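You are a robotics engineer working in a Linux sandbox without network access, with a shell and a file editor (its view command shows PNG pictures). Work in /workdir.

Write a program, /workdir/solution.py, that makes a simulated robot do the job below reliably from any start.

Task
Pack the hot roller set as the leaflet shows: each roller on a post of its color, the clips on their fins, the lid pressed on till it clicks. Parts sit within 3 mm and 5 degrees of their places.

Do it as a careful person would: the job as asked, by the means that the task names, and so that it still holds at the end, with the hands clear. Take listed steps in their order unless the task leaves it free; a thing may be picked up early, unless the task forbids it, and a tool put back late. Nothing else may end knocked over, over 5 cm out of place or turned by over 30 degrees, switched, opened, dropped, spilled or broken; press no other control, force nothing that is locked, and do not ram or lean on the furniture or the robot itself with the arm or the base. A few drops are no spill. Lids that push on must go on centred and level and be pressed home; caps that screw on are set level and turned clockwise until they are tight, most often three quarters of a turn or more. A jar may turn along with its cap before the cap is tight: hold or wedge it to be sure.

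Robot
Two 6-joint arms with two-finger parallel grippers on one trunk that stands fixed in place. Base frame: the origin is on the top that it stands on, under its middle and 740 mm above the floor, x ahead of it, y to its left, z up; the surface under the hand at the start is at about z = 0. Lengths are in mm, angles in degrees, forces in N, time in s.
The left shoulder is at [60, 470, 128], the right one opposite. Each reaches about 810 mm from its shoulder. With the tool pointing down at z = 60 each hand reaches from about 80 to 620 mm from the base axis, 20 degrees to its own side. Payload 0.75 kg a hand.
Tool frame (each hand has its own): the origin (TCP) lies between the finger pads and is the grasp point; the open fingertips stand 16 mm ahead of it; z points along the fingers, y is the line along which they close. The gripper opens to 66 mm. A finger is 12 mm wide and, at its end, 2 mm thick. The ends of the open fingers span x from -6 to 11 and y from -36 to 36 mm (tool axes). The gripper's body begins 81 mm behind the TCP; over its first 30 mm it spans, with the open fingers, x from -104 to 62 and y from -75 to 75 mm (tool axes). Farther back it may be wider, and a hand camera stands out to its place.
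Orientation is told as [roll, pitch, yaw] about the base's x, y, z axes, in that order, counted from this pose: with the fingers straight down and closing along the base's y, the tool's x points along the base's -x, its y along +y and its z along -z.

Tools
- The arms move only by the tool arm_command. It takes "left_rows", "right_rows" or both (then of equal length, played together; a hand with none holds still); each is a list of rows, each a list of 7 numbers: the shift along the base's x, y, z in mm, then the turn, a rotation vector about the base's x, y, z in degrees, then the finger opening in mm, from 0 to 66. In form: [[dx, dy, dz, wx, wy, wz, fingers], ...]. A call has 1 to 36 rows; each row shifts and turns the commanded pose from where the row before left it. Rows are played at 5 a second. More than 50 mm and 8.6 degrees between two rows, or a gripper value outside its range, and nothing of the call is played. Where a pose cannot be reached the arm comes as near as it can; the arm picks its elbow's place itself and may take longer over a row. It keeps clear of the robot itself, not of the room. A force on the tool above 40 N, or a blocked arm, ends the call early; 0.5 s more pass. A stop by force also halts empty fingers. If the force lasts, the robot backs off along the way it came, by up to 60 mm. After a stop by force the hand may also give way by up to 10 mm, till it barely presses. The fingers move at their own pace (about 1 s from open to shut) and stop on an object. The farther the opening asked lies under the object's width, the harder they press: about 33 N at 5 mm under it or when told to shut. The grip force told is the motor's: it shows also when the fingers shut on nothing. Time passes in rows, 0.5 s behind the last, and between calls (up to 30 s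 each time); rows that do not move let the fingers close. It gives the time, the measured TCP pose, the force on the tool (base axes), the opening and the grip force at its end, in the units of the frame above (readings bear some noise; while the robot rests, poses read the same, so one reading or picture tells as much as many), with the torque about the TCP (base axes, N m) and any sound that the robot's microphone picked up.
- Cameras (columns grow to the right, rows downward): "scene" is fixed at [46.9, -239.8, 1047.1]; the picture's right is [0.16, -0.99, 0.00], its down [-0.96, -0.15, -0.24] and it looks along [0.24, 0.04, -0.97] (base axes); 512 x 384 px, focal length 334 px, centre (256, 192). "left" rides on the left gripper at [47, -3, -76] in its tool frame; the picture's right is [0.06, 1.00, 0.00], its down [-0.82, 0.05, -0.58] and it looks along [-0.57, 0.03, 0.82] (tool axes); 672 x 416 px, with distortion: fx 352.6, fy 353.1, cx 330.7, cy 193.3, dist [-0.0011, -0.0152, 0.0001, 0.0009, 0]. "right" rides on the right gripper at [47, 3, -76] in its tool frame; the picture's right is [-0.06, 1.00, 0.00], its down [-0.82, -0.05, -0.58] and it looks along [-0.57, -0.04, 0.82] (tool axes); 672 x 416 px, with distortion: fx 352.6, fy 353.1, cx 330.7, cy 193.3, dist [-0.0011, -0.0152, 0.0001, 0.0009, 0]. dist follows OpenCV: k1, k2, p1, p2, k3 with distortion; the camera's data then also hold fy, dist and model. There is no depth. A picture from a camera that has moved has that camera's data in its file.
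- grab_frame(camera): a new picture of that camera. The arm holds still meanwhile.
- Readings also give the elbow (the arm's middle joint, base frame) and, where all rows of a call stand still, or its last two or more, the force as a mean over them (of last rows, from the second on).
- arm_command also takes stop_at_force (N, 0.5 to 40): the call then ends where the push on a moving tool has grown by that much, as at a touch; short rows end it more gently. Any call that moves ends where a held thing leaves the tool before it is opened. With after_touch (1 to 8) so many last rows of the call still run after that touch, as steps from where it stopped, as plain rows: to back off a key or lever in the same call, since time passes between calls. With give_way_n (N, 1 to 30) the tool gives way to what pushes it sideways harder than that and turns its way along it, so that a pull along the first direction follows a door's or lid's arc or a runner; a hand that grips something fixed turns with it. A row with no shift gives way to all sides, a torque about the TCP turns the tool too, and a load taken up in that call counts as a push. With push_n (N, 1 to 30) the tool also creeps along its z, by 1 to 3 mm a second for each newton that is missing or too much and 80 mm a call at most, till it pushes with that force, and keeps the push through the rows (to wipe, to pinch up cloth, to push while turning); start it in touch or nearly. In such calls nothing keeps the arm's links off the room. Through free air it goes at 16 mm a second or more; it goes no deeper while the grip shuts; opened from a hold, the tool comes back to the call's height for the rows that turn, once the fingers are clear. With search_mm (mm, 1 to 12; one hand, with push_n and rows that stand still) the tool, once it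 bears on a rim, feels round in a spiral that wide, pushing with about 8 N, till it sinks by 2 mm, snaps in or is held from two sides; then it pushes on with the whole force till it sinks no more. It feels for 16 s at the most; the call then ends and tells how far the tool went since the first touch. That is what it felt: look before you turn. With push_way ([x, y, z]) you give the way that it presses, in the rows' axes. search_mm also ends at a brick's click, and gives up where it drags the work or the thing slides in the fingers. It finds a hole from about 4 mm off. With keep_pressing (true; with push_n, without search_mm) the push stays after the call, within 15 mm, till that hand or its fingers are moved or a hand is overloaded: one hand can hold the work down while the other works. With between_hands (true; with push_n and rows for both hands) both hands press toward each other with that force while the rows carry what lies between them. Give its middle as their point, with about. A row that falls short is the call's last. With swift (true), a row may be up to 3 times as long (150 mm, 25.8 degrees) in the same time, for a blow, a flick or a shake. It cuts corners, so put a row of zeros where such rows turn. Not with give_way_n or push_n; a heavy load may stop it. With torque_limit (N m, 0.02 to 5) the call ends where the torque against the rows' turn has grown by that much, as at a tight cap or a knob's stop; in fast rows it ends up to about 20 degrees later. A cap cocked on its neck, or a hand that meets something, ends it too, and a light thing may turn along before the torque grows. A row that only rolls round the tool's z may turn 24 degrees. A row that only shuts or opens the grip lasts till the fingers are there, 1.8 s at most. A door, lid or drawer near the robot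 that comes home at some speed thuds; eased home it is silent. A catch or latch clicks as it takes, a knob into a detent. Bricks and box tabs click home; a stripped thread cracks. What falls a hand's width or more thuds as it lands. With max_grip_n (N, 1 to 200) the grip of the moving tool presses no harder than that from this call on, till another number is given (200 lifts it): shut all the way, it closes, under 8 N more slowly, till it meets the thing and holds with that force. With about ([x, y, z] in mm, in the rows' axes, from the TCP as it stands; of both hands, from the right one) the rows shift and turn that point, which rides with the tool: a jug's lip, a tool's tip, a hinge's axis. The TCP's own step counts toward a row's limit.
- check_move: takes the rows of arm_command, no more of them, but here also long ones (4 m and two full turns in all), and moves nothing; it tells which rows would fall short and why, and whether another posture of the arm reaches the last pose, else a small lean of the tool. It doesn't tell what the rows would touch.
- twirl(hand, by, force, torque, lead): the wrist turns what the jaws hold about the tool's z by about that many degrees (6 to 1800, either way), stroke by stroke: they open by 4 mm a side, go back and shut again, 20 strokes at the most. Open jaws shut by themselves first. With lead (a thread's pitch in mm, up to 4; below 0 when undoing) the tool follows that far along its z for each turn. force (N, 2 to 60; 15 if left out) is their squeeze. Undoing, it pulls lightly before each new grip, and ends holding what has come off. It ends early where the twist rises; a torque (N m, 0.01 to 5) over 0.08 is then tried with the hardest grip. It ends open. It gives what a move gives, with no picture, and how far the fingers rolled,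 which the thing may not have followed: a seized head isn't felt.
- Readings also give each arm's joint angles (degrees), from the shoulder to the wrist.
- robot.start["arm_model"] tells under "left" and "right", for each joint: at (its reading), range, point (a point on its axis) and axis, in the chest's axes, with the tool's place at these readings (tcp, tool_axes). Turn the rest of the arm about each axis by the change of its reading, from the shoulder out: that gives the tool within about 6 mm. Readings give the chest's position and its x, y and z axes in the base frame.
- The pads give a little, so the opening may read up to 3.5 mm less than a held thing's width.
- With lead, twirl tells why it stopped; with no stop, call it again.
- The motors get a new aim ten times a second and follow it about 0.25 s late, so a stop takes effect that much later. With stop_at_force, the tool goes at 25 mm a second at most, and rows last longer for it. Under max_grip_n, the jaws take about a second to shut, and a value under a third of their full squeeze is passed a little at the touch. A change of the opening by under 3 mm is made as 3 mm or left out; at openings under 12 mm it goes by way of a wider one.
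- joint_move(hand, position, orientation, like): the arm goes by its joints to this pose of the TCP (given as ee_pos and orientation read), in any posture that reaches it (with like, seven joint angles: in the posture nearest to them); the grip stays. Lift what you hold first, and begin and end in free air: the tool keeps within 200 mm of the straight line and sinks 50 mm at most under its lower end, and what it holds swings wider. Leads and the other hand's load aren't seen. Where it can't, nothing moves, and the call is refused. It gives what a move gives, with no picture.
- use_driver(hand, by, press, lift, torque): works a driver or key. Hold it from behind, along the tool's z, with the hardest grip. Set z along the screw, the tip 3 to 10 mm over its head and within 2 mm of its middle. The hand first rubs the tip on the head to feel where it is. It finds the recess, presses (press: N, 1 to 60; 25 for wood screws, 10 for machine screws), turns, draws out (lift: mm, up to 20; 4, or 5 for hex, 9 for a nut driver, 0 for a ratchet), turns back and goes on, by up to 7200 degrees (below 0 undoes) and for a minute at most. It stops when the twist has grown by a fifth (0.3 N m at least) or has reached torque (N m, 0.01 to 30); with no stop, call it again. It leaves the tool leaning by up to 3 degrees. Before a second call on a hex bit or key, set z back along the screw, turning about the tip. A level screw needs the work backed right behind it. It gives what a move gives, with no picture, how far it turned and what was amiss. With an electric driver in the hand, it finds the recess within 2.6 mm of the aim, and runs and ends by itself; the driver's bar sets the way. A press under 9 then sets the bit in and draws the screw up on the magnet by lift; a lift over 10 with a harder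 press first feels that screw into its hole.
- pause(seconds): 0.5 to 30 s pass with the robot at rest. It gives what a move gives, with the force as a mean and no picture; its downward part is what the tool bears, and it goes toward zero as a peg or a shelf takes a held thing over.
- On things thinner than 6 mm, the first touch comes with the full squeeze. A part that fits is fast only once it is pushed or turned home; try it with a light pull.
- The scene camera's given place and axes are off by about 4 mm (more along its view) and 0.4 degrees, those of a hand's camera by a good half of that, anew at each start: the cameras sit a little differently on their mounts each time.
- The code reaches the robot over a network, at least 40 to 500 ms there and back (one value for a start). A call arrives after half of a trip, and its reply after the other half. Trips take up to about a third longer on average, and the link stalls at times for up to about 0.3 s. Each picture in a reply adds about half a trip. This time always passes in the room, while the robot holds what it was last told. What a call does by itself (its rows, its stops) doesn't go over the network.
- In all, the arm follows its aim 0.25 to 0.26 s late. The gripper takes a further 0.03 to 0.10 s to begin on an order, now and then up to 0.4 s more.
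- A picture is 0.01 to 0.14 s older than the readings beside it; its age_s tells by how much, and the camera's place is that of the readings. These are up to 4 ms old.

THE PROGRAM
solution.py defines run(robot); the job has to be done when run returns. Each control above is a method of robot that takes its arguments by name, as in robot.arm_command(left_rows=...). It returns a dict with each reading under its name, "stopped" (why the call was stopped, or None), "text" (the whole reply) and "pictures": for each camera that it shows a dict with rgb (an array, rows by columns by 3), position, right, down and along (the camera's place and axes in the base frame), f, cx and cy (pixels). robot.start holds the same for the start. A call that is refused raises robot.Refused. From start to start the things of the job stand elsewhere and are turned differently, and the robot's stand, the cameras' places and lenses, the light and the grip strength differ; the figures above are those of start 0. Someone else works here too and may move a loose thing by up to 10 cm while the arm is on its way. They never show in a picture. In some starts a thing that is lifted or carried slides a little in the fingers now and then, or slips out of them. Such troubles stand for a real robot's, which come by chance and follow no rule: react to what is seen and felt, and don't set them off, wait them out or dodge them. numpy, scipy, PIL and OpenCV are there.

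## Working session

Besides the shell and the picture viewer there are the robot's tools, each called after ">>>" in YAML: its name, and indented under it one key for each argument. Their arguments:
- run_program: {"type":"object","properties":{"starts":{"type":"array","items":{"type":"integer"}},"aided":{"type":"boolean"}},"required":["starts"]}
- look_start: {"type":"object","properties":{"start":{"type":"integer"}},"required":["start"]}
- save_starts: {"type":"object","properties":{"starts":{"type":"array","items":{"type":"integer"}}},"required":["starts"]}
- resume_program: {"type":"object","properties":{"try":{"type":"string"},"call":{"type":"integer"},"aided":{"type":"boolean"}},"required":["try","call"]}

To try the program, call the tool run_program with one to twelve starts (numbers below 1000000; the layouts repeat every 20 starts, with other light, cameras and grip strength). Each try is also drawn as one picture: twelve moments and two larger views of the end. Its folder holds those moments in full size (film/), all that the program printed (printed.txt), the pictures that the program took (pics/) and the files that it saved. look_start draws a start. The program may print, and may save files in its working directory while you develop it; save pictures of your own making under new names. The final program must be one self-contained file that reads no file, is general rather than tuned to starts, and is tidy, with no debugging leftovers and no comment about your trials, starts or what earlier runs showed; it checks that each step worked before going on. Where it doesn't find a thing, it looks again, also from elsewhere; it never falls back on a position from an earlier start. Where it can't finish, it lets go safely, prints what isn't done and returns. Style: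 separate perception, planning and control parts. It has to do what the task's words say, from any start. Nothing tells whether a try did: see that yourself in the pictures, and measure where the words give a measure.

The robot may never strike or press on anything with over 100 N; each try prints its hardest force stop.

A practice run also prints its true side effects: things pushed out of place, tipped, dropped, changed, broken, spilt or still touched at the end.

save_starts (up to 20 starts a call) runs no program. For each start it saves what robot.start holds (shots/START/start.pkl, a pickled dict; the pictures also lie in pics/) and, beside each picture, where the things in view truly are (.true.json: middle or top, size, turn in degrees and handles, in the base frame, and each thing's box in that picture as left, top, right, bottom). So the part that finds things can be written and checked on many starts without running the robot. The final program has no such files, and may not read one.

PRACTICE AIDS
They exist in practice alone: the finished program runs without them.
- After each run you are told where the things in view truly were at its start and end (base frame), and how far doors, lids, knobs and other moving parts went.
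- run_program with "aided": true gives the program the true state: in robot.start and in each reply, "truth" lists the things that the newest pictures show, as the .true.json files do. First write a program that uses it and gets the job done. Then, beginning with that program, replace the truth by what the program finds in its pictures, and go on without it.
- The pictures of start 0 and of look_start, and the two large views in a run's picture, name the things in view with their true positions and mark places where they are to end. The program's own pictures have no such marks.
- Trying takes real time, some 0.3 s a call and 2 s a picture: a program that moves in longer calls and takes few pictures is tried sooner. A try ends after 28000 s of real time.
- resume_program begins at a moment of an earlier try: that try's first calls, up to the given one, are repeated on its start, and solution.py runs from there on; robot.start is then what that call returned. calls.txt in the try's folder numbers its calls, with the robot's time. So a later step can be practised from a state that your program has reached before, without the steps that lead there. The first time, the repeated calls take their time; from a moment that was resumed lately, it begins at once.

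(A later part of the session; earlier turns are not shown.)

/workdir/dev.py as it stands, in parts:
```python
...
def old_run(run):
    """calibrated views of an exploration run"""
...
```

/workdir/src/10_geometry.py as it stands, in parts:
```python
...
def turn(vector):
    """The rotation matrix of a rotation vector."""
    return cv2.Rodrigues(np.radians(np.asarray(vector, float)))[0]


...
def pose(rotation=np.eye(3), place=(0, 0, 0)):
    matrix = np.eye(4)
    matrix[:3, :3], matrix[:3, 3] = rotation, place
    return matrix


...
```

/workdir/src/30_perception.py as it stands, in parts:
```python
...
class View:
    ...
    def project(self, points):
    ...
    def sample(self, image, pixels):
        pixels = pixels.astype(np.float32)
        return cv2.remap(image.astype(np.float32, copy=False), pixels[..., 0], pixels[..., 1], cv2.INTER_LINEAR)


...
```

```bash
cd /workdir && ls -la . src old && cat src/10_geometry.py src/20_models.py
```

```text
.:
total 56
drwxr-xr-x  8 agent agent 4096 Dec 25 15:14 .
drwxr-xr-x 22 root  root  4096 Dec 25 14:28 ..
-rw-r--r--  1 agent agent 2257 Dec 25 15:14 dev.py
-rw-r--r--  1 agent agent  726 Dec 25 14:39 mont.py
drwxr-xr-x  2 agent agent 4096 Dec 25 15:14 old
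drwxr-xr-x  2 agent agent 4096 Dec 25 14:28 pics
-rw-r--r--  1 agent agent 1031 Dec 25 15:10 plot.py
drwxr-xr-x  9 agent agent 4096 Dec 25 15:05 runs
drwxr-xr-x 22 agent agent 4096 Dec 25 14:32 shots
-rw-r--r--  1 agent agent 4301 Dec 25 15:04 solution.py
drwxr-xr-x  2 agent agent 4096 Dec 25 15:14 src
drwxr-xr-x  3 agent agent 4096 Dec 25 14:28 start0

old:
total 32
drwxr-xr-x 2 agent agent 4096 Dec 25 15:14 .
drwxr-xr-x 8 agent agent 4096 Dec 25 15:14 ..
-rw-r--r-- 1 agent agent 1988 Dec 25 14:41 exp1.py
-rw-r--r-- 1 agent agent 2807 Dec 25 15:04 exp2.py
-rw-r--r-- 1 agent agent 4501 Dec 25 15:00 fit0.py
-rw-r--r-- 1 agent agent 1494 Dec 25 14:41 kin0.py
-rw-r--r-- 1 agent agent 1172 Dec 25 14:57 vis0.py

src:
total 44
drwxr-xr-x 2 agent agent  4096 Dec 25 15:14 .
drwxr-xr-x 8 agent agent  4096 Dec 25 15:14 ..
-rw-r--r-- 1 agent agent  5013 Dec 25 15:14 10_geometry.py
-rw-r--r-- 1 agent agent  4480 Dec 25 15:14 20_models.py
-rw-r--r-- 1 agent agent 16436 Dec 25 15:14 30_perception.py
"""Pack the hot roller set: rollers on their posts, clips on their fins, lid on top.

The file has five parts: geometry, models, perception, planning and control; the job at its end
puts them together. Lengths are in mm and angles in degrees; a pose is a 4 x 4 matrix.
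"""
from dataclasses import dataclass, field

import cv2
import numpy as np
from scipy.optimize import least_squares
from scipy.spatial import ConvexHull
from scipy.spatial.transform import Rotation

# ==================================================================================================
# Geometry
# ==================================================================================================

UP = np.array([0.0, 0.0, 1.0])
POINTING_DOWN = np.diag([-1.0, 1.0, -1.0])


def turn(vector):
    """The rotation matrix of a rotation vector."""
    return cv2.Rodrigues(np.radians(np.asarray(vector, float)))[0]


def turn_of(matrix):
    """The rotation vector of a rotation matrix."""
    return Rotation.from_matrix(matrix[:3, :3]).as_rotvec(degrees=True)


def about_x(angle):
    return turn([angle, 0, 0])


def about_y(angle):
    return turn([0, angle, 0])


def about_z(angle):
    return turn([0, 0, angle])


def pose(rotation=np.eye(3), place=(0, 0, 0)):
    matrix = np.eye(4)
    matrix[:3, :3], matrix[:3, 3] = rotation, place
    return matrix


def inverse(frame):
    return pose(frame[:3, :3].T, -frame[:3, :3].T @ frame[:3, 3])


def apply(frame, points):
    return np.asarray(points, float) @ frame[:3, :3].T + frame[:3, 3]


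def shifted(frame, shift):
    return pose(frame[:3, :3], frame[:3, 3] + shift)


def raised(frame, height):
    return shifted(frame, height * UP)


def nudged(frame, step, pivot):
    """The frame turned about the pivot by step[:3] and shifted by step[3:]."""
    rotation = turn(step[:3])
    return pose(rotation, pivot + step[3:] - rotation @ pivot) @ frame


def between(first, last, share):
    """The pose that lies this share of the straight way from the first to the last."""
    rotation = turn(share * turn_of(last[:3, :3] @ first[:3, :3].T)) @ first[:3, :3]
    return pose(rotation, first[:3, 3] + share * (last[:3, 3] - first[:3, 3]))


def length(vector):
    return float(np.linalg.norm(vector))


def unit(vector):
    return np.asarray(vector, float) / length(vector)


def wrap(angle):
    return (angle + 180) % 360 - 180


def heading(vector):
    return float(np.degrees(np.arctan2(vector[1], vector[0])))


def angle_between(first, second):
    return float(np.degrees(np.arccos(np.clip(unit(first) @ unit(second), -1, 1))))


def turn_onto(first, second):
    """The shortest rotation that takes the first direction to the second."""
    axis = np.cross(first, second)
    return turn(unit(axis) * angle_between(first, second)) if length(axis) > 1e-9 else np.eye(3)


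def tool_axes(bearing, lean):
    """A hand that points down, leaning by so much toward the bearing, its camera behind it."""
    return about_z(bearing) @ about_y(-lean) @ POINTING_DOWN


def circle(radius, x=0.0, y=0.0, corners=32):
    angles = np.linspace(0, 2 * np.pi, corners, endpoint=False)
    return np.column_stack([x + radius * np.cos(angles), y + radius * np.sin(angles)])


def rectangle(size_x, size_y, x=0.0, y=0.0, rounding=0.0):
    signs = np.array([[1, 1], [-1, 1], [-1, -1], [1, -1]])
    middles = [x, y] + signs * [size_x / 2 - rounding, size_y / 2 - rounding]
    if not rounding:
        return middles
    ring = circle(rounding, corners=16)
    return np.vstack([middle + ring[np.arange(4 * k, 4 * k + 5) % 16] for k, middle in enumerate(middles)])


def prism(outline, *heights):
    return np.vstack([np.column_stack([outline, np.full(len(outline), z)]) for z in heights])


class Solid:
    """A convex piece of a thing, and the name of its look."""

    def __init__(self, look, *points):
        self.look, self.points = look, np.vstack(points).astype(float)
        self.planes = np.unique(ConvexHull(self.points).equations.round(5), axis=0)
        self.middle = (self.points.min(0) + self.points.max(0)) / 2
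        self.radius = np.linalg.norm(self.points - self.middle, axis=1).max()

    def depths(self, origin, rays):
        """How far each ray runs before it enters the solid."""
        depth = np.full(len(rays), np.inf)
        offset = self.middle - origin
        near = np.flatnonzero(offset @ offset - (rays @ offset) ** 2 < self.radius ** 2)
        if len(near):
            slope = rays[near] @ self.planes[:, :3].T + 1e-12
            crossing = -(self.planes[:, :3] @ origin + self.planes[:, 3]) / slope
            enter = np.where(slope < 0, crossing, -np.inf).max(1)
            leave = np.where(slope > 0, crossing, np.inf).min(1)
            depth[near] = np.where((0 < enter) & (enter < leave), enter, np.inf)
        return depth

    def distances(self, points):
        """A lower bound on each point's distance from the solid; negative inside it."""
        return (points @ self.planes[:, :3].T + self.planes[:, 3]).max(1)


# ==================================================================================================
# Models: the parts of the set, and the robot
# ==================================================================================================

BOARD_TOP = 9.0
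DECK_HEIGHT = 42.0                    # above the case's foot; the case's frame lies on the deck
LEDGE_DEPTH = 7.2                     # the lid's rim rests so far under the deck
POST_HEIGHT = 45.0
FIN_HEIGHT = 17.0
ROLLER_HEIGHT = 64.0
CLIP_HEIGHT = 38.0
LID_HEIGHT = 102.0
ROLLER_RADIUS = {"teal": 17.0, "purple": 14.0, "pink": 11.0}
POST_RADIUS = {"teal": 7.1, "purple": 5.5, "pink": 3.9}
POST_ROWS = {"teal": 45.0, "purple": -5.7, "pink": -50.2}
POST_COLUMNS = (70.3, 27.8, -14.7)
FIN_LINE = -70.2
FIN_PITCH = 48.5


@dataclass
class Shape:
    """What one kind of thing is made of. Its frame lies at its foot, with z up."""
    name: str
    solids: list
    middle: np.ndarray = field(init=False)

    def __post_init__(self):
        points = np.vstack([solid.points for solid in self.solids])
        self.points = points[ConvexHull(points).vertices]
        self.middle = (points.min(0) + points.max(0)) / 2


@dataclass(eq=False)
class Thing:
    shape: Shape
    pose: np.ndarray

    @property
    def middle(self):
        return apply(self.pose, self.shape.middle)

    @property
    def tilt(self):
        return angle_between(self.pose[:3, 2], UP)

    @property
    def lowest(self):
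        return apply(self.pose, self.shape.points)[:, 2].min()


def case_shape():
    solids = [Solid("dark", prism(rectangle(165, 215, rounding=12.7), -DECK_HEIGHT, -LEDGE_DEPTH)),
              Solid("white", prism(rectangle(155, 205, rounding=11.3), -LEDGE_DEPTH, 0))]
    for colour, x in POST_ROWS.items():
        for y in POST_COLUMNS:
            solids.append(Solid(colour, prism(circle(ROLLER_RADIUS[colour] + 1.9, x, y), 0, 0.2)))
            solids.append(Solid("steel", prism(circle(POST_RADIUS[colour], x, y, 16), 0, POST_HEIGHT - 4),
                                prism(circle(POST_RADIUS[colour] - 1.5, x, y, 16), POST_HEIGHT)))
    for k in (-1, 0, 1):
        solids.append(Solid("dark", prism(rectangle(37.3, 5.1, k * FIN_PITCH, FIN_LINE), 0, FIN_HEIGHT)))
    for k in (-1.5, -0.5, 0.5, 1.5):
        solids.append(Solid("dark", prism(rectangle(6.5, 21.5, k * FIN_PITCH, FIN_LINE), 0, 7.3)))
    return Shape("case", solids)


CASE = case_shape()


class Kinematics:
    """One arm's chain. The joints are waist, shoulder, elbow, forearm roll, wrist pitch and roll."""

    LOW = np.array([-170, -85, 14, -150, 8, -168])
    HIGH = np.array([170, 78, 158, 150, 122, 168])

    def __init__(self, model, chest):
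        shoulder, elbow, wrist = (np.array(model["point"][k]) for k in (1, 3, 5))
        self.shoulder = shoulder + chest
        self.upper_arm, self.forearm = length(elbow - shoulder), length(wrist - elbow)
        self.hand = length(model["tcp"] - wrist)

    def forward(self, joints):
        axes = about_z(joints[0]) @ about_y(joints[1])
        place = self.shoulder + self.upper_arm * axes[:, 2]
        axes = axes @ about_y(joints[2])
        place = place + self.forearm * axes[:, 2]
        axes = axes @ about_z(joints[3]) @ about_y(joints[4]) @ about_z(joints[5])
        return pose(axes, place + self.hand * axes[:, 2])

    def wrist(self, tool):
        return tool[:3, 3] - self.hand * tool[:3, 2]

    def joints(self, tool):
        """The joints, elbow up, that put the tool there; out of reach, the arm is stretched."""
        way, first, second = self.wrist(tool) - self.shoulder, self.upper_arm, self.forearm
        elbow = np.arccos(np.clip((way @ way - first ** 2 - second ** 2) / (2 * first * second), -1, 1))
        shoulder = np.arctan2(length(way[:2]), way[2]) - np.arctan2(second * np.sin(elbow),
                                                                   first + second * np.cos(elbow))
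        waist, shoulder, elbow = heading(way), np.degrees(shoulder), np.degrees(elbow)
        rest = (about_z(waist) @ about_y(shoulder + elbow)).T @ tool[:3, :3]
        return np.array([waist, shoulder, elbow, heading(rest[:, 2]), angle_between(rest[:, 2], UP),
                         heading([-rest[2, 0], rest[2, 1]])])

    def slack(self, tool):
        """How far the joint that is nearest to its limit is from it."""
        joints = self.joints(tool)
        return float(min((joints - self.LOW).min(), (self.HIGH - joints).min()))
```

```bash
cd /workdir && cat src/30_perception.py && cat dev.py && cat plot.py mont.py
```

```text
# ==================================================================================================
# Perception
# ==================================================================================================

PALETTE = {"teal": (40, 135, 120), "purple": (105, 62, 140), "pink": (205, 95, 125),
           "orange": (160, 80, 25), "white": (215, 205, 195), "dark": (55, 52, 50),
           "steel": (160, 150, 140), "lilac": (135, 112, 108), "ground": (185, 160, 125)}
LOOKS = list(PALETTE)
HUES = {"teal": (160, 20, 0.30), "purple": (65, 26, 0.24), "pink": (2, 22, 0.24), "orange": (-60, 16, 0.60)}


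def contrast(inside, outside):
    """The mix of red, green and blue that falls from one look to the other, and little at a shadow."""
    first, second = np.array(PALETTE[inside], float), np.array(PALETTE[outside], float)
    pair = {inside, outside}
    if inside == outside or pair in ({"steel", "white"}, {"steel", "ground"}):
        return np.zeros(3)
    if "dark" in pair or pair == {"lilac", "white"}:
        return unit(first - second)
    if inside in HUES and outside not in HUES:
        return unit(first - unit(second) * (first @ unit(second)))
    if outside in HUES and inside not in HUES:
        return unit(unit(first) * (second @ unit(first)) - second)
    return unit(unit(first) - unit(second))


CONTRASTS = np.array([[contrast(inside, outside) for outside in LOOKS] for inside in LOOKS])


class View:
    """A picture, the pose of its camera, and which of its pixels the robot hides."""

    def __init__(self, picture):
        self.rgb = cv2.GaussianBlur(picture["rgb"].astype(np.float32), (0, 0), 0.8)
        self.size = np.array(self.rgb.shape[1::-1])
        self.matrix = np.array([[picture["f"], 0, picture["cx"]],
                                [0, picture.get("fy", picture["f"]), picture["cy"]], [0, 0, 1]])
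        self.distortion = np.array(picture.get("dist", np.zeros(5)), float)
        axes = np.column_stack([picture["right"], picture["down"], picture["along"]])
        self.camera = pose(Rotation.from_matrix(axes).as_matrix(), picture["position"])
        self.hidden = np.zeros(self.rgb.shape[:2], bool)
        self.colours = self.sort_colours()

    def sort_colours(self):
        logs = np.log(self.rgb + 6)
        red = logs[..., 0] - logs[..., 1] - 0.08
        blue = logs[..., 2] - (logs[..., 0] + logs[..., 1]) / 2 + 0.12
        hue, strength = np.degrees(np.arctan2(blue, red)), np.hypot(red, blue)
        lit = self.rgb.max(2) > 22
        return {name: lit & (abs(wrap(hue - middle)) < spread) & (strength > least)
                for name, (middle, spread, least) in HUES.items()}

    @property
    def place(self):
        return self.camera[:3, 3]

    def ahead(self, points):
        return (points - self.place) @ self.camera[:3, 2]

    def project(self, points):
        seen = (np.asarray(points, float) - self.place) @ self.camera[:3, :3]
        depth = np.maximum(seen[..., 2], 1.0)
        x, y = np.clip(seen[..., 0] / depth, -20, 20), np.clip(seen[..., 1] / depth, -20, 20)
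        k1, k2, p1, p2, k3 = self.distortion
        square = np.minimum(x * x + y * y, 2.0)
        gain = 1 + square * (k1 + square * (k2 + square * k3))
        bent = np.stack([x * gain + 2 * p1 * x * y + p2 * (square + 2 * x * x),
                         y * gain + 2 * p2 * x * y + p1 * (square + 2 * y * y)], -1)
        return bent * np.diag(self.matrix)[:2] + self.matrix[:2, 2]

    def rays(self, pixels):
        flat = cv2.undistortPoints(np.array(pixels, float).reshape(-1, 1, 2), self.matrix, self.distortion)
        rays = np.column_stack([flat.reshape(-1, 2), np.ones(len(flat))]) @ self.camera[:3, :3].T
        return rays / np.linalg.norm(rays, axis=1, keepdims=True)

    def at_height(self, pixels, height):
        rays = self.rays(pixels)
        return self.place + rays * ((height - self.place[2]) / np.minimum(rays[:, 2], -1e-3))[:, None]

    def shows(self, pixels, border=4):
        """Which of these pixels lie in the picture and are not hidden by the robot."""
        inside = ((pixels > border) & (pixels < self.size - 1 - border)).all(-1)
        columns, rows = np.moveaxis(np.clip(pixels, 0, self.size - 1).astype(int), -1, 0)
        return inside & ~self.hidden[rows, columns]

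    def sample(self, image, pixels):
        pixels = pixels.astype(np.float32)
        return cv2.remap(image.astype(np.float32, copy=False), pixels[..., 0], pixels[..., 1], cv2.INTER_LINEAR)


def trace(view, pixels, things):
    """The solid that each pixel shows (None for the ground), and how far away it is."""
    rays = view.rays(pixels)
    nearest, met = np.full(len(rays), np.inf), np.full(len(rays), None)
    for thing in things:
        origin, local = apply(inverse(thing.pose), view.place), rays @ thing.pose[:3, :3]
        for solid in thing.shape.solids:
            depth = solid.depths(origin, local)
            nearer = depth < nearest
            nearest[nearer], met[nearer] = depth[nearer], solid
    return met, nearest


def outline(view, thing, spacing=3.0):
    """Points along the outlines of the thing's solids, their outward normals, and their solids."""
    points, normals, solids = [np.zeros((0, 3))], [np.zeros((0, 2))], []
    for solid in thing.shape.solids:
        corners = apply(thing.pose, solid.points)
        if view.ahead(corners).max() < 15:
            continue
        pixels = view.project(corners)
        first = cv2.convexHull(pixels.astype(np.float32), returnPoints=False).ravel()
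        second = np.roll(first, -1)
        sides = pixels[second] - pixels[first]
        lengths = np.linalg.norm(sides, axis=1) + 1e-9
        ends = np.r_[0, np.cumsum(lengths)]
        along = np.arange(spacing / 2, ends[-1], max(spacing, ends[-1] / 600))
        side = np.searchsorted(ends, along) - 1
        share = ((along - ends[side]) / lengths[side])[:, None]
        depths = view.ahead(corners)[:, None]
        near, far = (1 - share) / depths[first[side]], share / depths[second[side]]
        valid = (np.minimum(depths[first[side]], depths[second[side]]) > 15).ravel()
        points.append(((near * corners[first[side]] + far * corners[second[side]]) / (near + far))[valid])
        normals.append((sides[side, ::-1] * [1, -1] / lengths[side, None])[valid])
        solids += [solid] * int(valid.sum())
    return np.vstack(points), np.vstack(normals), np.array(solids, object)


def find_edges(view, things, others, reach):
    """Seek the things' outlines in the picture, up to reach pixels from where they should be.

    Gives the outline points that ought to show, their normals, and how far out each edge was
    found (nan where there is none).
    """
    points, normals, solids = (np.concatenate(part) for part in zip(*(outline(view, t) for t in things)))
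    pixels = view.project(points)
    keep = view.shows(pixels)
    points, normals, solids, pixels = points[keep], normals[keep], solids[keep], pixels[keep]
    if not keep.any():
        return points, normals, np.zeros(0)
    inner, inner_depth = trace(view, pixels - 0.7 * normals, things + others)
    outer, outer_depth = trace(view, pixels + 1.5 * normals, things + others)
    depth = np.linalg.norm(points - view.place, axis=1)
    mix = CONTRASTS[[LOOKS.index(solid.look) for solid in solids],
                    [LOOKS.index(solid.look if solid else "ground") for solid in outer]]
    keep = (inner == solids) & (inner_depth > depth - 40) & (outer_depth > depth - 6) & mix.any(1)
    points, normals, pixels, mix = points[keep], normals[keep], pixels[keep], mix[keep]
    if not keep.any():
        return points, normals, np.zeros(0)
    steps = np.arange(-reach - 1, reach + 1.01, 0.5)
    profile = np.einsum("nsc,nc->ns", view.sample(view.rgb, pixels[:, None] + steps[:, None] * normals[:, None]), mix)
    fall, steps = profile[:, :-2] - profile[:, 2:], steps[1:-1]
    best = (fall * np.exp(-0.5 * (steps / reach) ** 2))[:, 1:-1].argmax(1) + 1
    before, peak, after = (fall[np.arange(len(best)), best + k] for k in (-1, 0, 1))
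    offsets = steps[best] + np.clip(0.25 * (before - after) / np.minimum(before - 2 * peak + after, -1e-6), -0.5, 0.5)
    found = (peak > 0.5 + 0.01 * abs(profile).max(1)) & (best > 1) & (best < len(steps) - 2)
    return points, normals, np.where(found, offsets, np.nan)


@dataclass
class Fit:
    motion: np.ndarray          # takes the things from where they were thought to be to where they are
    edges: int                  # how many outline points lie on an edge
    share: float                # their share of those that ought to show
    information: np.ndarray     # of a small turn about the first thing's middle, and a shift


def fit_outlines(views, things, others, spread, axes=np.eye(3), reaches=(8, 6, 4, 3, 2, 2)):
    """Move the things, as one body, till their outlines lie on the pictures' edges.

    spread tells how far they may be turned about and shifted along the axes.
    """
    pivot, step = things[0].middle, np.zeros(6)
    both = np.kron(np.eye(2), axes)
    prior = both @ np.diag(1 / np.array(spread, float) ** 2) @ both.T
    for reach in reaches:
        moved = [Thing(thing.shape, nudged(thing.pose, step, pivot)) for thing in things]
        slopes, offsets = [], []
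        for view in views:
            points, normals, found = find_edges(view, moved, others, reach)
            pixels, centre = view.project(points), moved[0].middle
            slopes.append(np.column_stack(
                [((view.project(apply(nudged(np.eye(4), small, centre), points)) - pixels) * normals).sum(1) / 0.01
                 for small in 0.01 * np.eye(6)]))
            offsets.append(found)
        slopes, offsets = np.vstack(slopes), np.concatenate(offsets)
        expected, slopes, offsets = len(offsets), slopes[~np.isnan(offsets)], offsets[~np.isnan(offsets)]
        change, scale = np.zeros(6), max(reach / 4, 0.6)
        for width in (2 * scale, scale, scale):
            weights = 0.5 / (1 + ((offsets - slopes @ change) / width) ** 2) / max(scale, 1)
            information = slopes.T @ (slopes * weights[:, None])
            change = np.linalg.solve(information + prior, slopes.T @ (weights * offsets) - prior @ step)
        step = step + change
    edges = int((abs(offsets - slopes @ change) < 1.2).sum())
    return Fit(nudged(np.eye(4), step, pivot), edges, edges / max(expected, 1), information)


def search_case(view):
    """The case's pose by its pattern of coloured discs, and how much of the pattern was seen."""
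    cell, half = 2.5, 44
    xs, ys = np.arange(40, 640, cell), np.arange(-450, 450, cell)
    deck = BOARD_TOP + DECK_HEIGHT
    pixels = view.project(np.stack([*np.meshgrid(xs, ys, indexing="ij"), np.full((len(xs), len(ys)), deck)], -1))
    maps = np.dstack([view.sample(view.colours[colour] & ~view.hidden, pixels) for colour in POST_ROWS])
    best = (0.0, None)
    for yaw in range(0, 360, 4):
        pattern = np.zeros((2 * half + 1, 2 * half + 1, 3), np.float32)
        cv2.circle(pattern, (half, half), half, (-0.5, -0.5, -0.5), -1)
        for k, (colour, x) in enumerate(POST_ROWS.items()):
            radius = (ROLLER_RADIUS[colour] + 2) / cell
            for y in POST_COLUMNS:
                row, column, _ = about_z(yaw) @ [x, y - POST_COLUMNS[1], 0] / cell + half
                cv2.circle(pattern, (round(column), round(row)), round(radius),
                           tuple(np.where(np.arange(3) == k, (16 / cell / radius) ** 2, -0.5)), -1)
        _, score, _, (column, row) = cv2.minMaxLoc(cv2.matchTemplate(maps, pattern, cv2.TM_CCORR))
        if score > best[0]:
            middle = pose(about_z(yaw), [xs[row + half], ys[column + half], deck])
            best = (score, middle @ pose(place=[0, -POST_COLUMNS[1], 0]))
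    return best[1], best[0] / (9 * np.pi * (16 / cell) ** 2)


def align_colours(view, things, reach=45):
    """The small turn of the things about the camera that lays their colours best on the picture's."""
    score = np.zeros((2 * reach + 1, 2 * reach + 1), np.float32)
    for colour in HUES:
        painted = paint(view, things, colour)
        if painted.any():
            seen = np.where(view.hidden, 0.3, view.colours[colour]).astype(np.float32)
            score += cv2.matchTemplate(np.pad(seen, reach, constant_values=0.3), painted.astype(np.float32),
                                       cv2.TM_CCORR)
    shift = np.array(cv2.minMaxLoc(cv2.GaussianBlur(score, (0, 0), 2))[3]) - reach
    pixel = np.clip(view.project(things[0].middle), 0, view.size)
    rotation = turn_onto(*view.rays([pixel, pixel + shift]))
    return pose(rotation, view.place - rotation @ view.place)


def paint(view, things, look=None):
    """The pixels that show the things, or only those of their solids that have this look."""
    canvas = np.zeros(view.hidden.shape, np.uint8)
    pieces = [(apply(thing.pose, solid.points), solid.look) for thing in things for solid in thing.shape.solids]
    for corners, own in sorted(pieces, key=lambda piece: piece[0][:, 2].max()):
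        if view.ahead(corners).max() > 15:
            hull = cv2.convexHull(np.round(view.project(corners) * 8).astype(np.int32))
            cv2.fillConvexPoly(canvas, hull, int(look in (None, own)), shift=3)
    return canvas > 0


class Calibration:
    """Turns an arm's readings into its true pose: joint offsets, sag, and how the camera sits."""

    SPREAD = np.array([2.0] * 6 + [0.5] * 2 + [0.25] * 3 + [1.7] * 3)

    def __init__(self, kinematics):
        self.kinematics, self.values = kinematics, np.zeros(len(self.SPREAD))

    def offsets(self, joints, values):
        upper, fore = np.sin(np.radians([joints[1], joints[1] + joints[2]]))
        return values[:6] + [0, values[6] * (upper + 0.45 * fore), values[7] * fore, 0, 0, 0]

    def true_pose(self, read):
        joints = self.kinematics.joints(read)
        return self.kinematics.forward(joints + self.offsets(joints, self.values))

    def read_pose(self, true):
        joints = self.kinematics.joints(true)
        return self.kinematics.forward(joints - self.offsets(joints - self.values[:6], self.values))

    def camera(self, joints, mount, values=None):
        values = self.values if values is None else values
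        tool = self.kinematics.forward(joints + self.offsets(joints, values))
        return tool @ mount @ pose(turn(values[8:11]), values[11:])


@dataclass
class Sighting:
    """The case as one hand's camera saw it."""
    calibration: Calibration
    joints: np.ndarray
    mount: np.ndarray
    case: np.ndarray            # in the camera's frame
    weight: np.ndarray          # turns an error of that pose into standard deviations


def sighting(calibration, joints, mount, view, case, fit):
    both = np.kron(np.eye(2), view.camera[:3, :3])
    covariance = np.linalg.inv(both.T @ fit.information @ both + 1e-4 * np.eye(6))
    covariance += np.diag([0.1, 0.1, 0.07, 0.25, 0.25, 0.4]) ** 2
    return Sighting(calibration, joints, mount, inverse(view.camera) @ case,
                    np.linalg.cholesky(np.linalg.inv(covariance)).T)


def calibrate(sightings, case):
    """Set the arms' calibrations so that all sightings agree. Gives the case's pose and each misfit."""
    arms = list({id(seen.calibration): seen.calibration for seen in sightings}.values())
    count = len(Calibration.SPREAD)

    def placed(x):
        return pose(about_z(x[0]), x[1:4])

    def errors(x):
        rows = []
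        for seen in sightings:
            values = x[4 + count * arms.index(seen.calibration):][:count]
            local = inverse(seen.calibration.camera(seen.joints, seen.mount, values)) @ placed(x)
            shift = apply(local, CASE.middle) - apply(seen.case, CASE.middle)
            rows.append(seen.weight @ np.r_[turn_of(local[:3, :3] @ seen.case[:3, :3].T), shift])
        return np.array(rows)

    def residuals(x):
        misfit = errors(x)
        misfit = misfit / (1 + (misfit ** 2).mean(1, keepdims=True) / 9) ** 0.25
        return np.r_[misfit.ravel(), x[4:] / np.tile(Calibration.SPREAD, len(arms)),
                     (x[3] - BOARD_TOP - DECK_HEIGHT) / 0.5]

    guess = np.concatenate([[heading(case[:3, 0])], case[:3, 3]] + [arm.values for arm in arms])
    x = least_squares(residuals, guess, max_nfev=30).x
    for k, arm in enumerate(arms):
        arm.values = x[4 + count * k:][:count]
    return placed(x), np.sqrt((errors(x) ** 2).mean(1))
import glob,pickle,sys
for _f in sorted(glob.glob('/workdir/src/[1-6]*.py')): exec(compile(open(_f).read(),_f,'exec'))
sys.path.insert(0,'/workdir')
from plot import *
np.set_printoptions(precision=2,suppress=True,linewidth=200)
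def read_pose_of(r,h): return pose(Rotation.from_euler('xyz',r[h+'_orientation'],degrees=True).as_matrix()@POINTING_DOWN,r[h+'_ee_pos'])
def overlay(view,things,others=(),zoom=1,col=(255,255,0),im=None):
    im=cv2.resize(view.rgb.clip(0,255).astype(np.uint8),None,fx=zoom,fy=zoom,interpolation=cv2.INTER_CUBIC) if im is None else im
    for t in things:
        P,n,so=outline(view,t,3/zoom); uv=view.project(P); k=view.shows(uv,0)
        if not k.any(): continue
        met,_=trace(view,(uv-.7*n)[k],list(things)+list(others))
        for u in uv[k][met==so[k]]: cv2.circle(im,tuple(np.round((u+.5)*zoom-.5).astype(int)),0,col,-1)
    return im
def old_run(run):
    """calibrated views of an exploration run"""
    log=pickle.load(open(f'/workdir/runs/{run}/log.pkl','rb')); st=log[0][1]
    cal={h:Calibration(Kinematics(st['arm_model'][h],st['chest position'])) for h in('left','right')}
    V=[]
    for tag,h,T,r,g in log[1:]:
        if g is None: continue
        c=list(g['pictures'])[0]; v=View(g['pictures'][c]); v.tag=tag; v.hand=c; v.r=r
        Tt=read_pose_of(r,c); v.q=cal[c].kinematics.joints(Tt); v.mount=inverse(Tt)@v.camera; v.cal=cal[c]
        m=np.zeros(v.hidden.shape,np.uint8)
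        for poly in([[672,416],[520,416],[440,150],[445,105],[672,175]],[[0,416],[130,416],[230,150],[222,105],[0,170]]): cv2.fillPoly(m,[np.array(poly)],1)
        v.hidden=cv2.dilate(m,np.ones((15,15)))>0; V.append(v)
    S=[];case=None
    for v in V:
        if v.tag!='cal': continue
        if case is None: case,sc=search_case(v); print('search',case[:3,3],heading(case[:3,0]),sc)
        c=Thing(CASE,case); c.pose=align_colours(v,[c])@c.pose
        f=fit_outlines([v],[c],[],[4,4,4,20,20,20],reaches=(10,8,6,4,3,2,2)); c.pose=f.motion@c.pose
        S.append(sighting(v.cal,v.q,v.mount,v,c.pose,f)); print(f.edges,round(f.share,2),end=' | ')
    case,mis=calibrate(S,case); print('\ncase',case[:3,3],heading(case[:3,0]),mis)
    for v in V: v.camera=v.cal.camera(v.q,v.mount)
    return V,Thing(CASE,case),st,cal
import numpy as np, cv2
def scatter(x,y,c=None,s=None,title='',size=(270,220),xl=None,yl=None):
    im=np.full((size[1],size[0],3),255,np.uint8); x=np.asarray(x,float);y=np.asarray(y,float)
    xl=xl or (x.min()-1e-3,x.max()+1e-3); yl=yl or (y.min()-1e-3,y.max()+1e-3)
    f=lambda a,b:(int(10+(a-xl[0])/(xl[1]-xl[0])*(size[0]-20)),int(size[1]-10-(b-yl[0])/(yl[1]-yl[0])*(size[1]-35)))
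    cv2.line(im,f(0,yl[0]),f(0,yl[1]),(200,200,200));cv2.line(im,f(xl[0],0),f(xl[1],0),(200,200,200))
    for i in range(len(x)):
        k=0 if c is None else float(np.clip(c[i],-1,1)); col=(int(127-127*k),int(150*(1-abs(k))),int(127+127*k))
        cv2.circle(im,f(x[i],y[i]),2 if s is None else int(s[i]),col,-1)
    cv2.putText(im,f'{title} x[{xl[0]:.1f},{xl[1]:.1f}] y[{yl[0]:.1f},{yl[1]:.1f}]',(2,12),0,.38,(0,0,0)); im[0]=im[:,0]=0
    return im
def grid(ims,cols,out='/tmp/a.png'):
    ims=list(ims)
    while len(ims)%cols: ims.append(ims[0]*0)
    cv2.imwrite(out,np.vstack([np.hstack(ims[i:i+cols]) for i in range(0,len(ims),cols)]))
import sys
from PIL import Image, ImageDraw
def mont(files,out,cols=3,rot=True,scale=1.0):
    ims=[Image.open(f).convert('RGB') for f in files]
    w,h=int(max(i.width for i in ims)*scale),int(max(i.height for i in ims)*scale)
    W=Image.new('RGB',(w*cols,h*((len(ims)+cols-1)//cols)))
    for k,(i,f) in enumerate(zip(ims,files)):
        if rot and 'scene' not in f and 'film' not in f: i=i.rotate(180)
        i=i.resize((int(i.width*scale),int(i.height*scale)),Image.LANCZOS)
        ImageDraw.Draw(i).text((3,3),f.split('/')[-1],fill=(255,255,0))
        W.paste(i,((k%cols)*w,(k//cols)*h))
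    W.save(out)
if __name__=='__main__':
    mont(sys.argv[4:],sys.argv[1],int(sys.argv[2]),rot=False,scale=float(sys.argv[3]))
```

View /tmp/a.png

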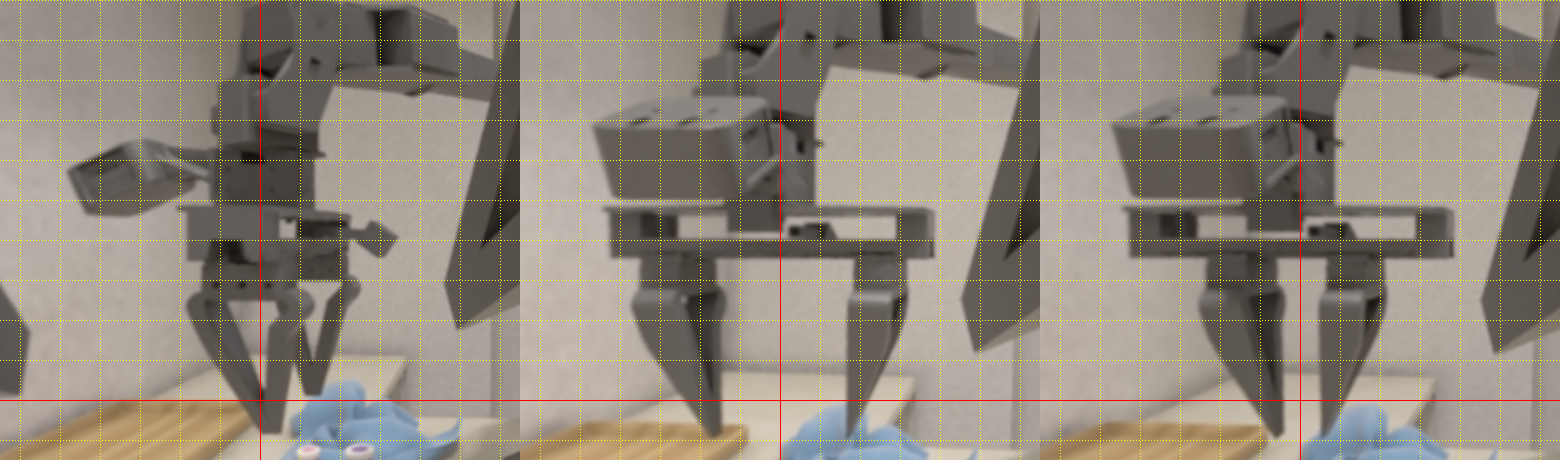

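```bash
cd /workdir && cat > /tmp/t2.py <<'E'
exec(open('/workdir/dev.py').read())
V,case,st,cal=old_run('006_start0')
ims=[];ims2=[]
for v in V:
    if v.tag=='fing':
        h=v.hand; w=v.r[h+'_width']; print(h,w,cal[h].values)
        v.camera=v.mount@pose(turn(cal[h].values[8:11]),cal[h].values[11:])
        ims.append(cv2.resize(v.rgb.clip(0,255).astype(np.uint8)[...,::-1],None,fx=.58,fy=.58))
        if w>30:
          for s in(1,-1):
            X,Z=np.meshgrid(np.arange(-50,50,.25),np.arange(-70,30,.25))
            P=np.stack([X,np.full_like(X,s*w/2),Z],-1)
            im=v.sample(v.rgb,v.project(P)).clip(0,255); im=(255*(im/255)**.6).astype(np.uint8)[...,::-1].copy()
            for k in range(0,400,40): im[k,::4]=(0,255,255); im[::4,k]=(0,255,255)
            im[280]=(0,0,255); im[:,200]=(0,0,255)
            ims2.append(im[:,:390])
a=np.hstack(ims[:4]); b=np.hstack(ims2[:4]); print(a.shape,b.shape)
cv2.imwrite('/tmp/a.png',np.vstack([a[:,:1560],b[:,:1560]]))
E
python3 /tmp/t2.py
```

```text
search [360.56 -32.73  51.  ] -4.000000000000019 0.6694266824467188
773 0.87 | 875 0.94 | 760 0.89 | 639 0.92 | 790 0.9 | 789 0.86 | 701 0.77 | 690 0.87 | 
case [359.33 -28.15  51.01] 0.2219388504117329 [0.48 0.74 0.78 0.25 0.61 0.56 1.15 1.34]
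right 43.9 [-0.28  0.19 -0.35  1.06 -0.07 -0.43 -0.22  0.11 -0.2  -0.06 -0.03 -1.14 -2.72 -1.56]
right 22.1 [-0.28  0.19 -0.35  1.06 -0.07 -0.43 -0.22  0.11 -0.2  -0.06 -0.03 -1.14 -2.72 -1.56]
right 0.0 [-0.28  0.19 -0.35  1.06 -0.07 -0.43 -0.22  0.11 -0.2  -0.06 -0.03 -1.14 -2.72 -1.56]
right 65.3 [-0.28  0.19 -0.35  1.06 -0.07 -0.43 -0.22  0.11 -0.2  -0.06 -0.03 -1.14 -2.72 -1.56]
(241, 1560, 3) (400, 1560, 3)
```

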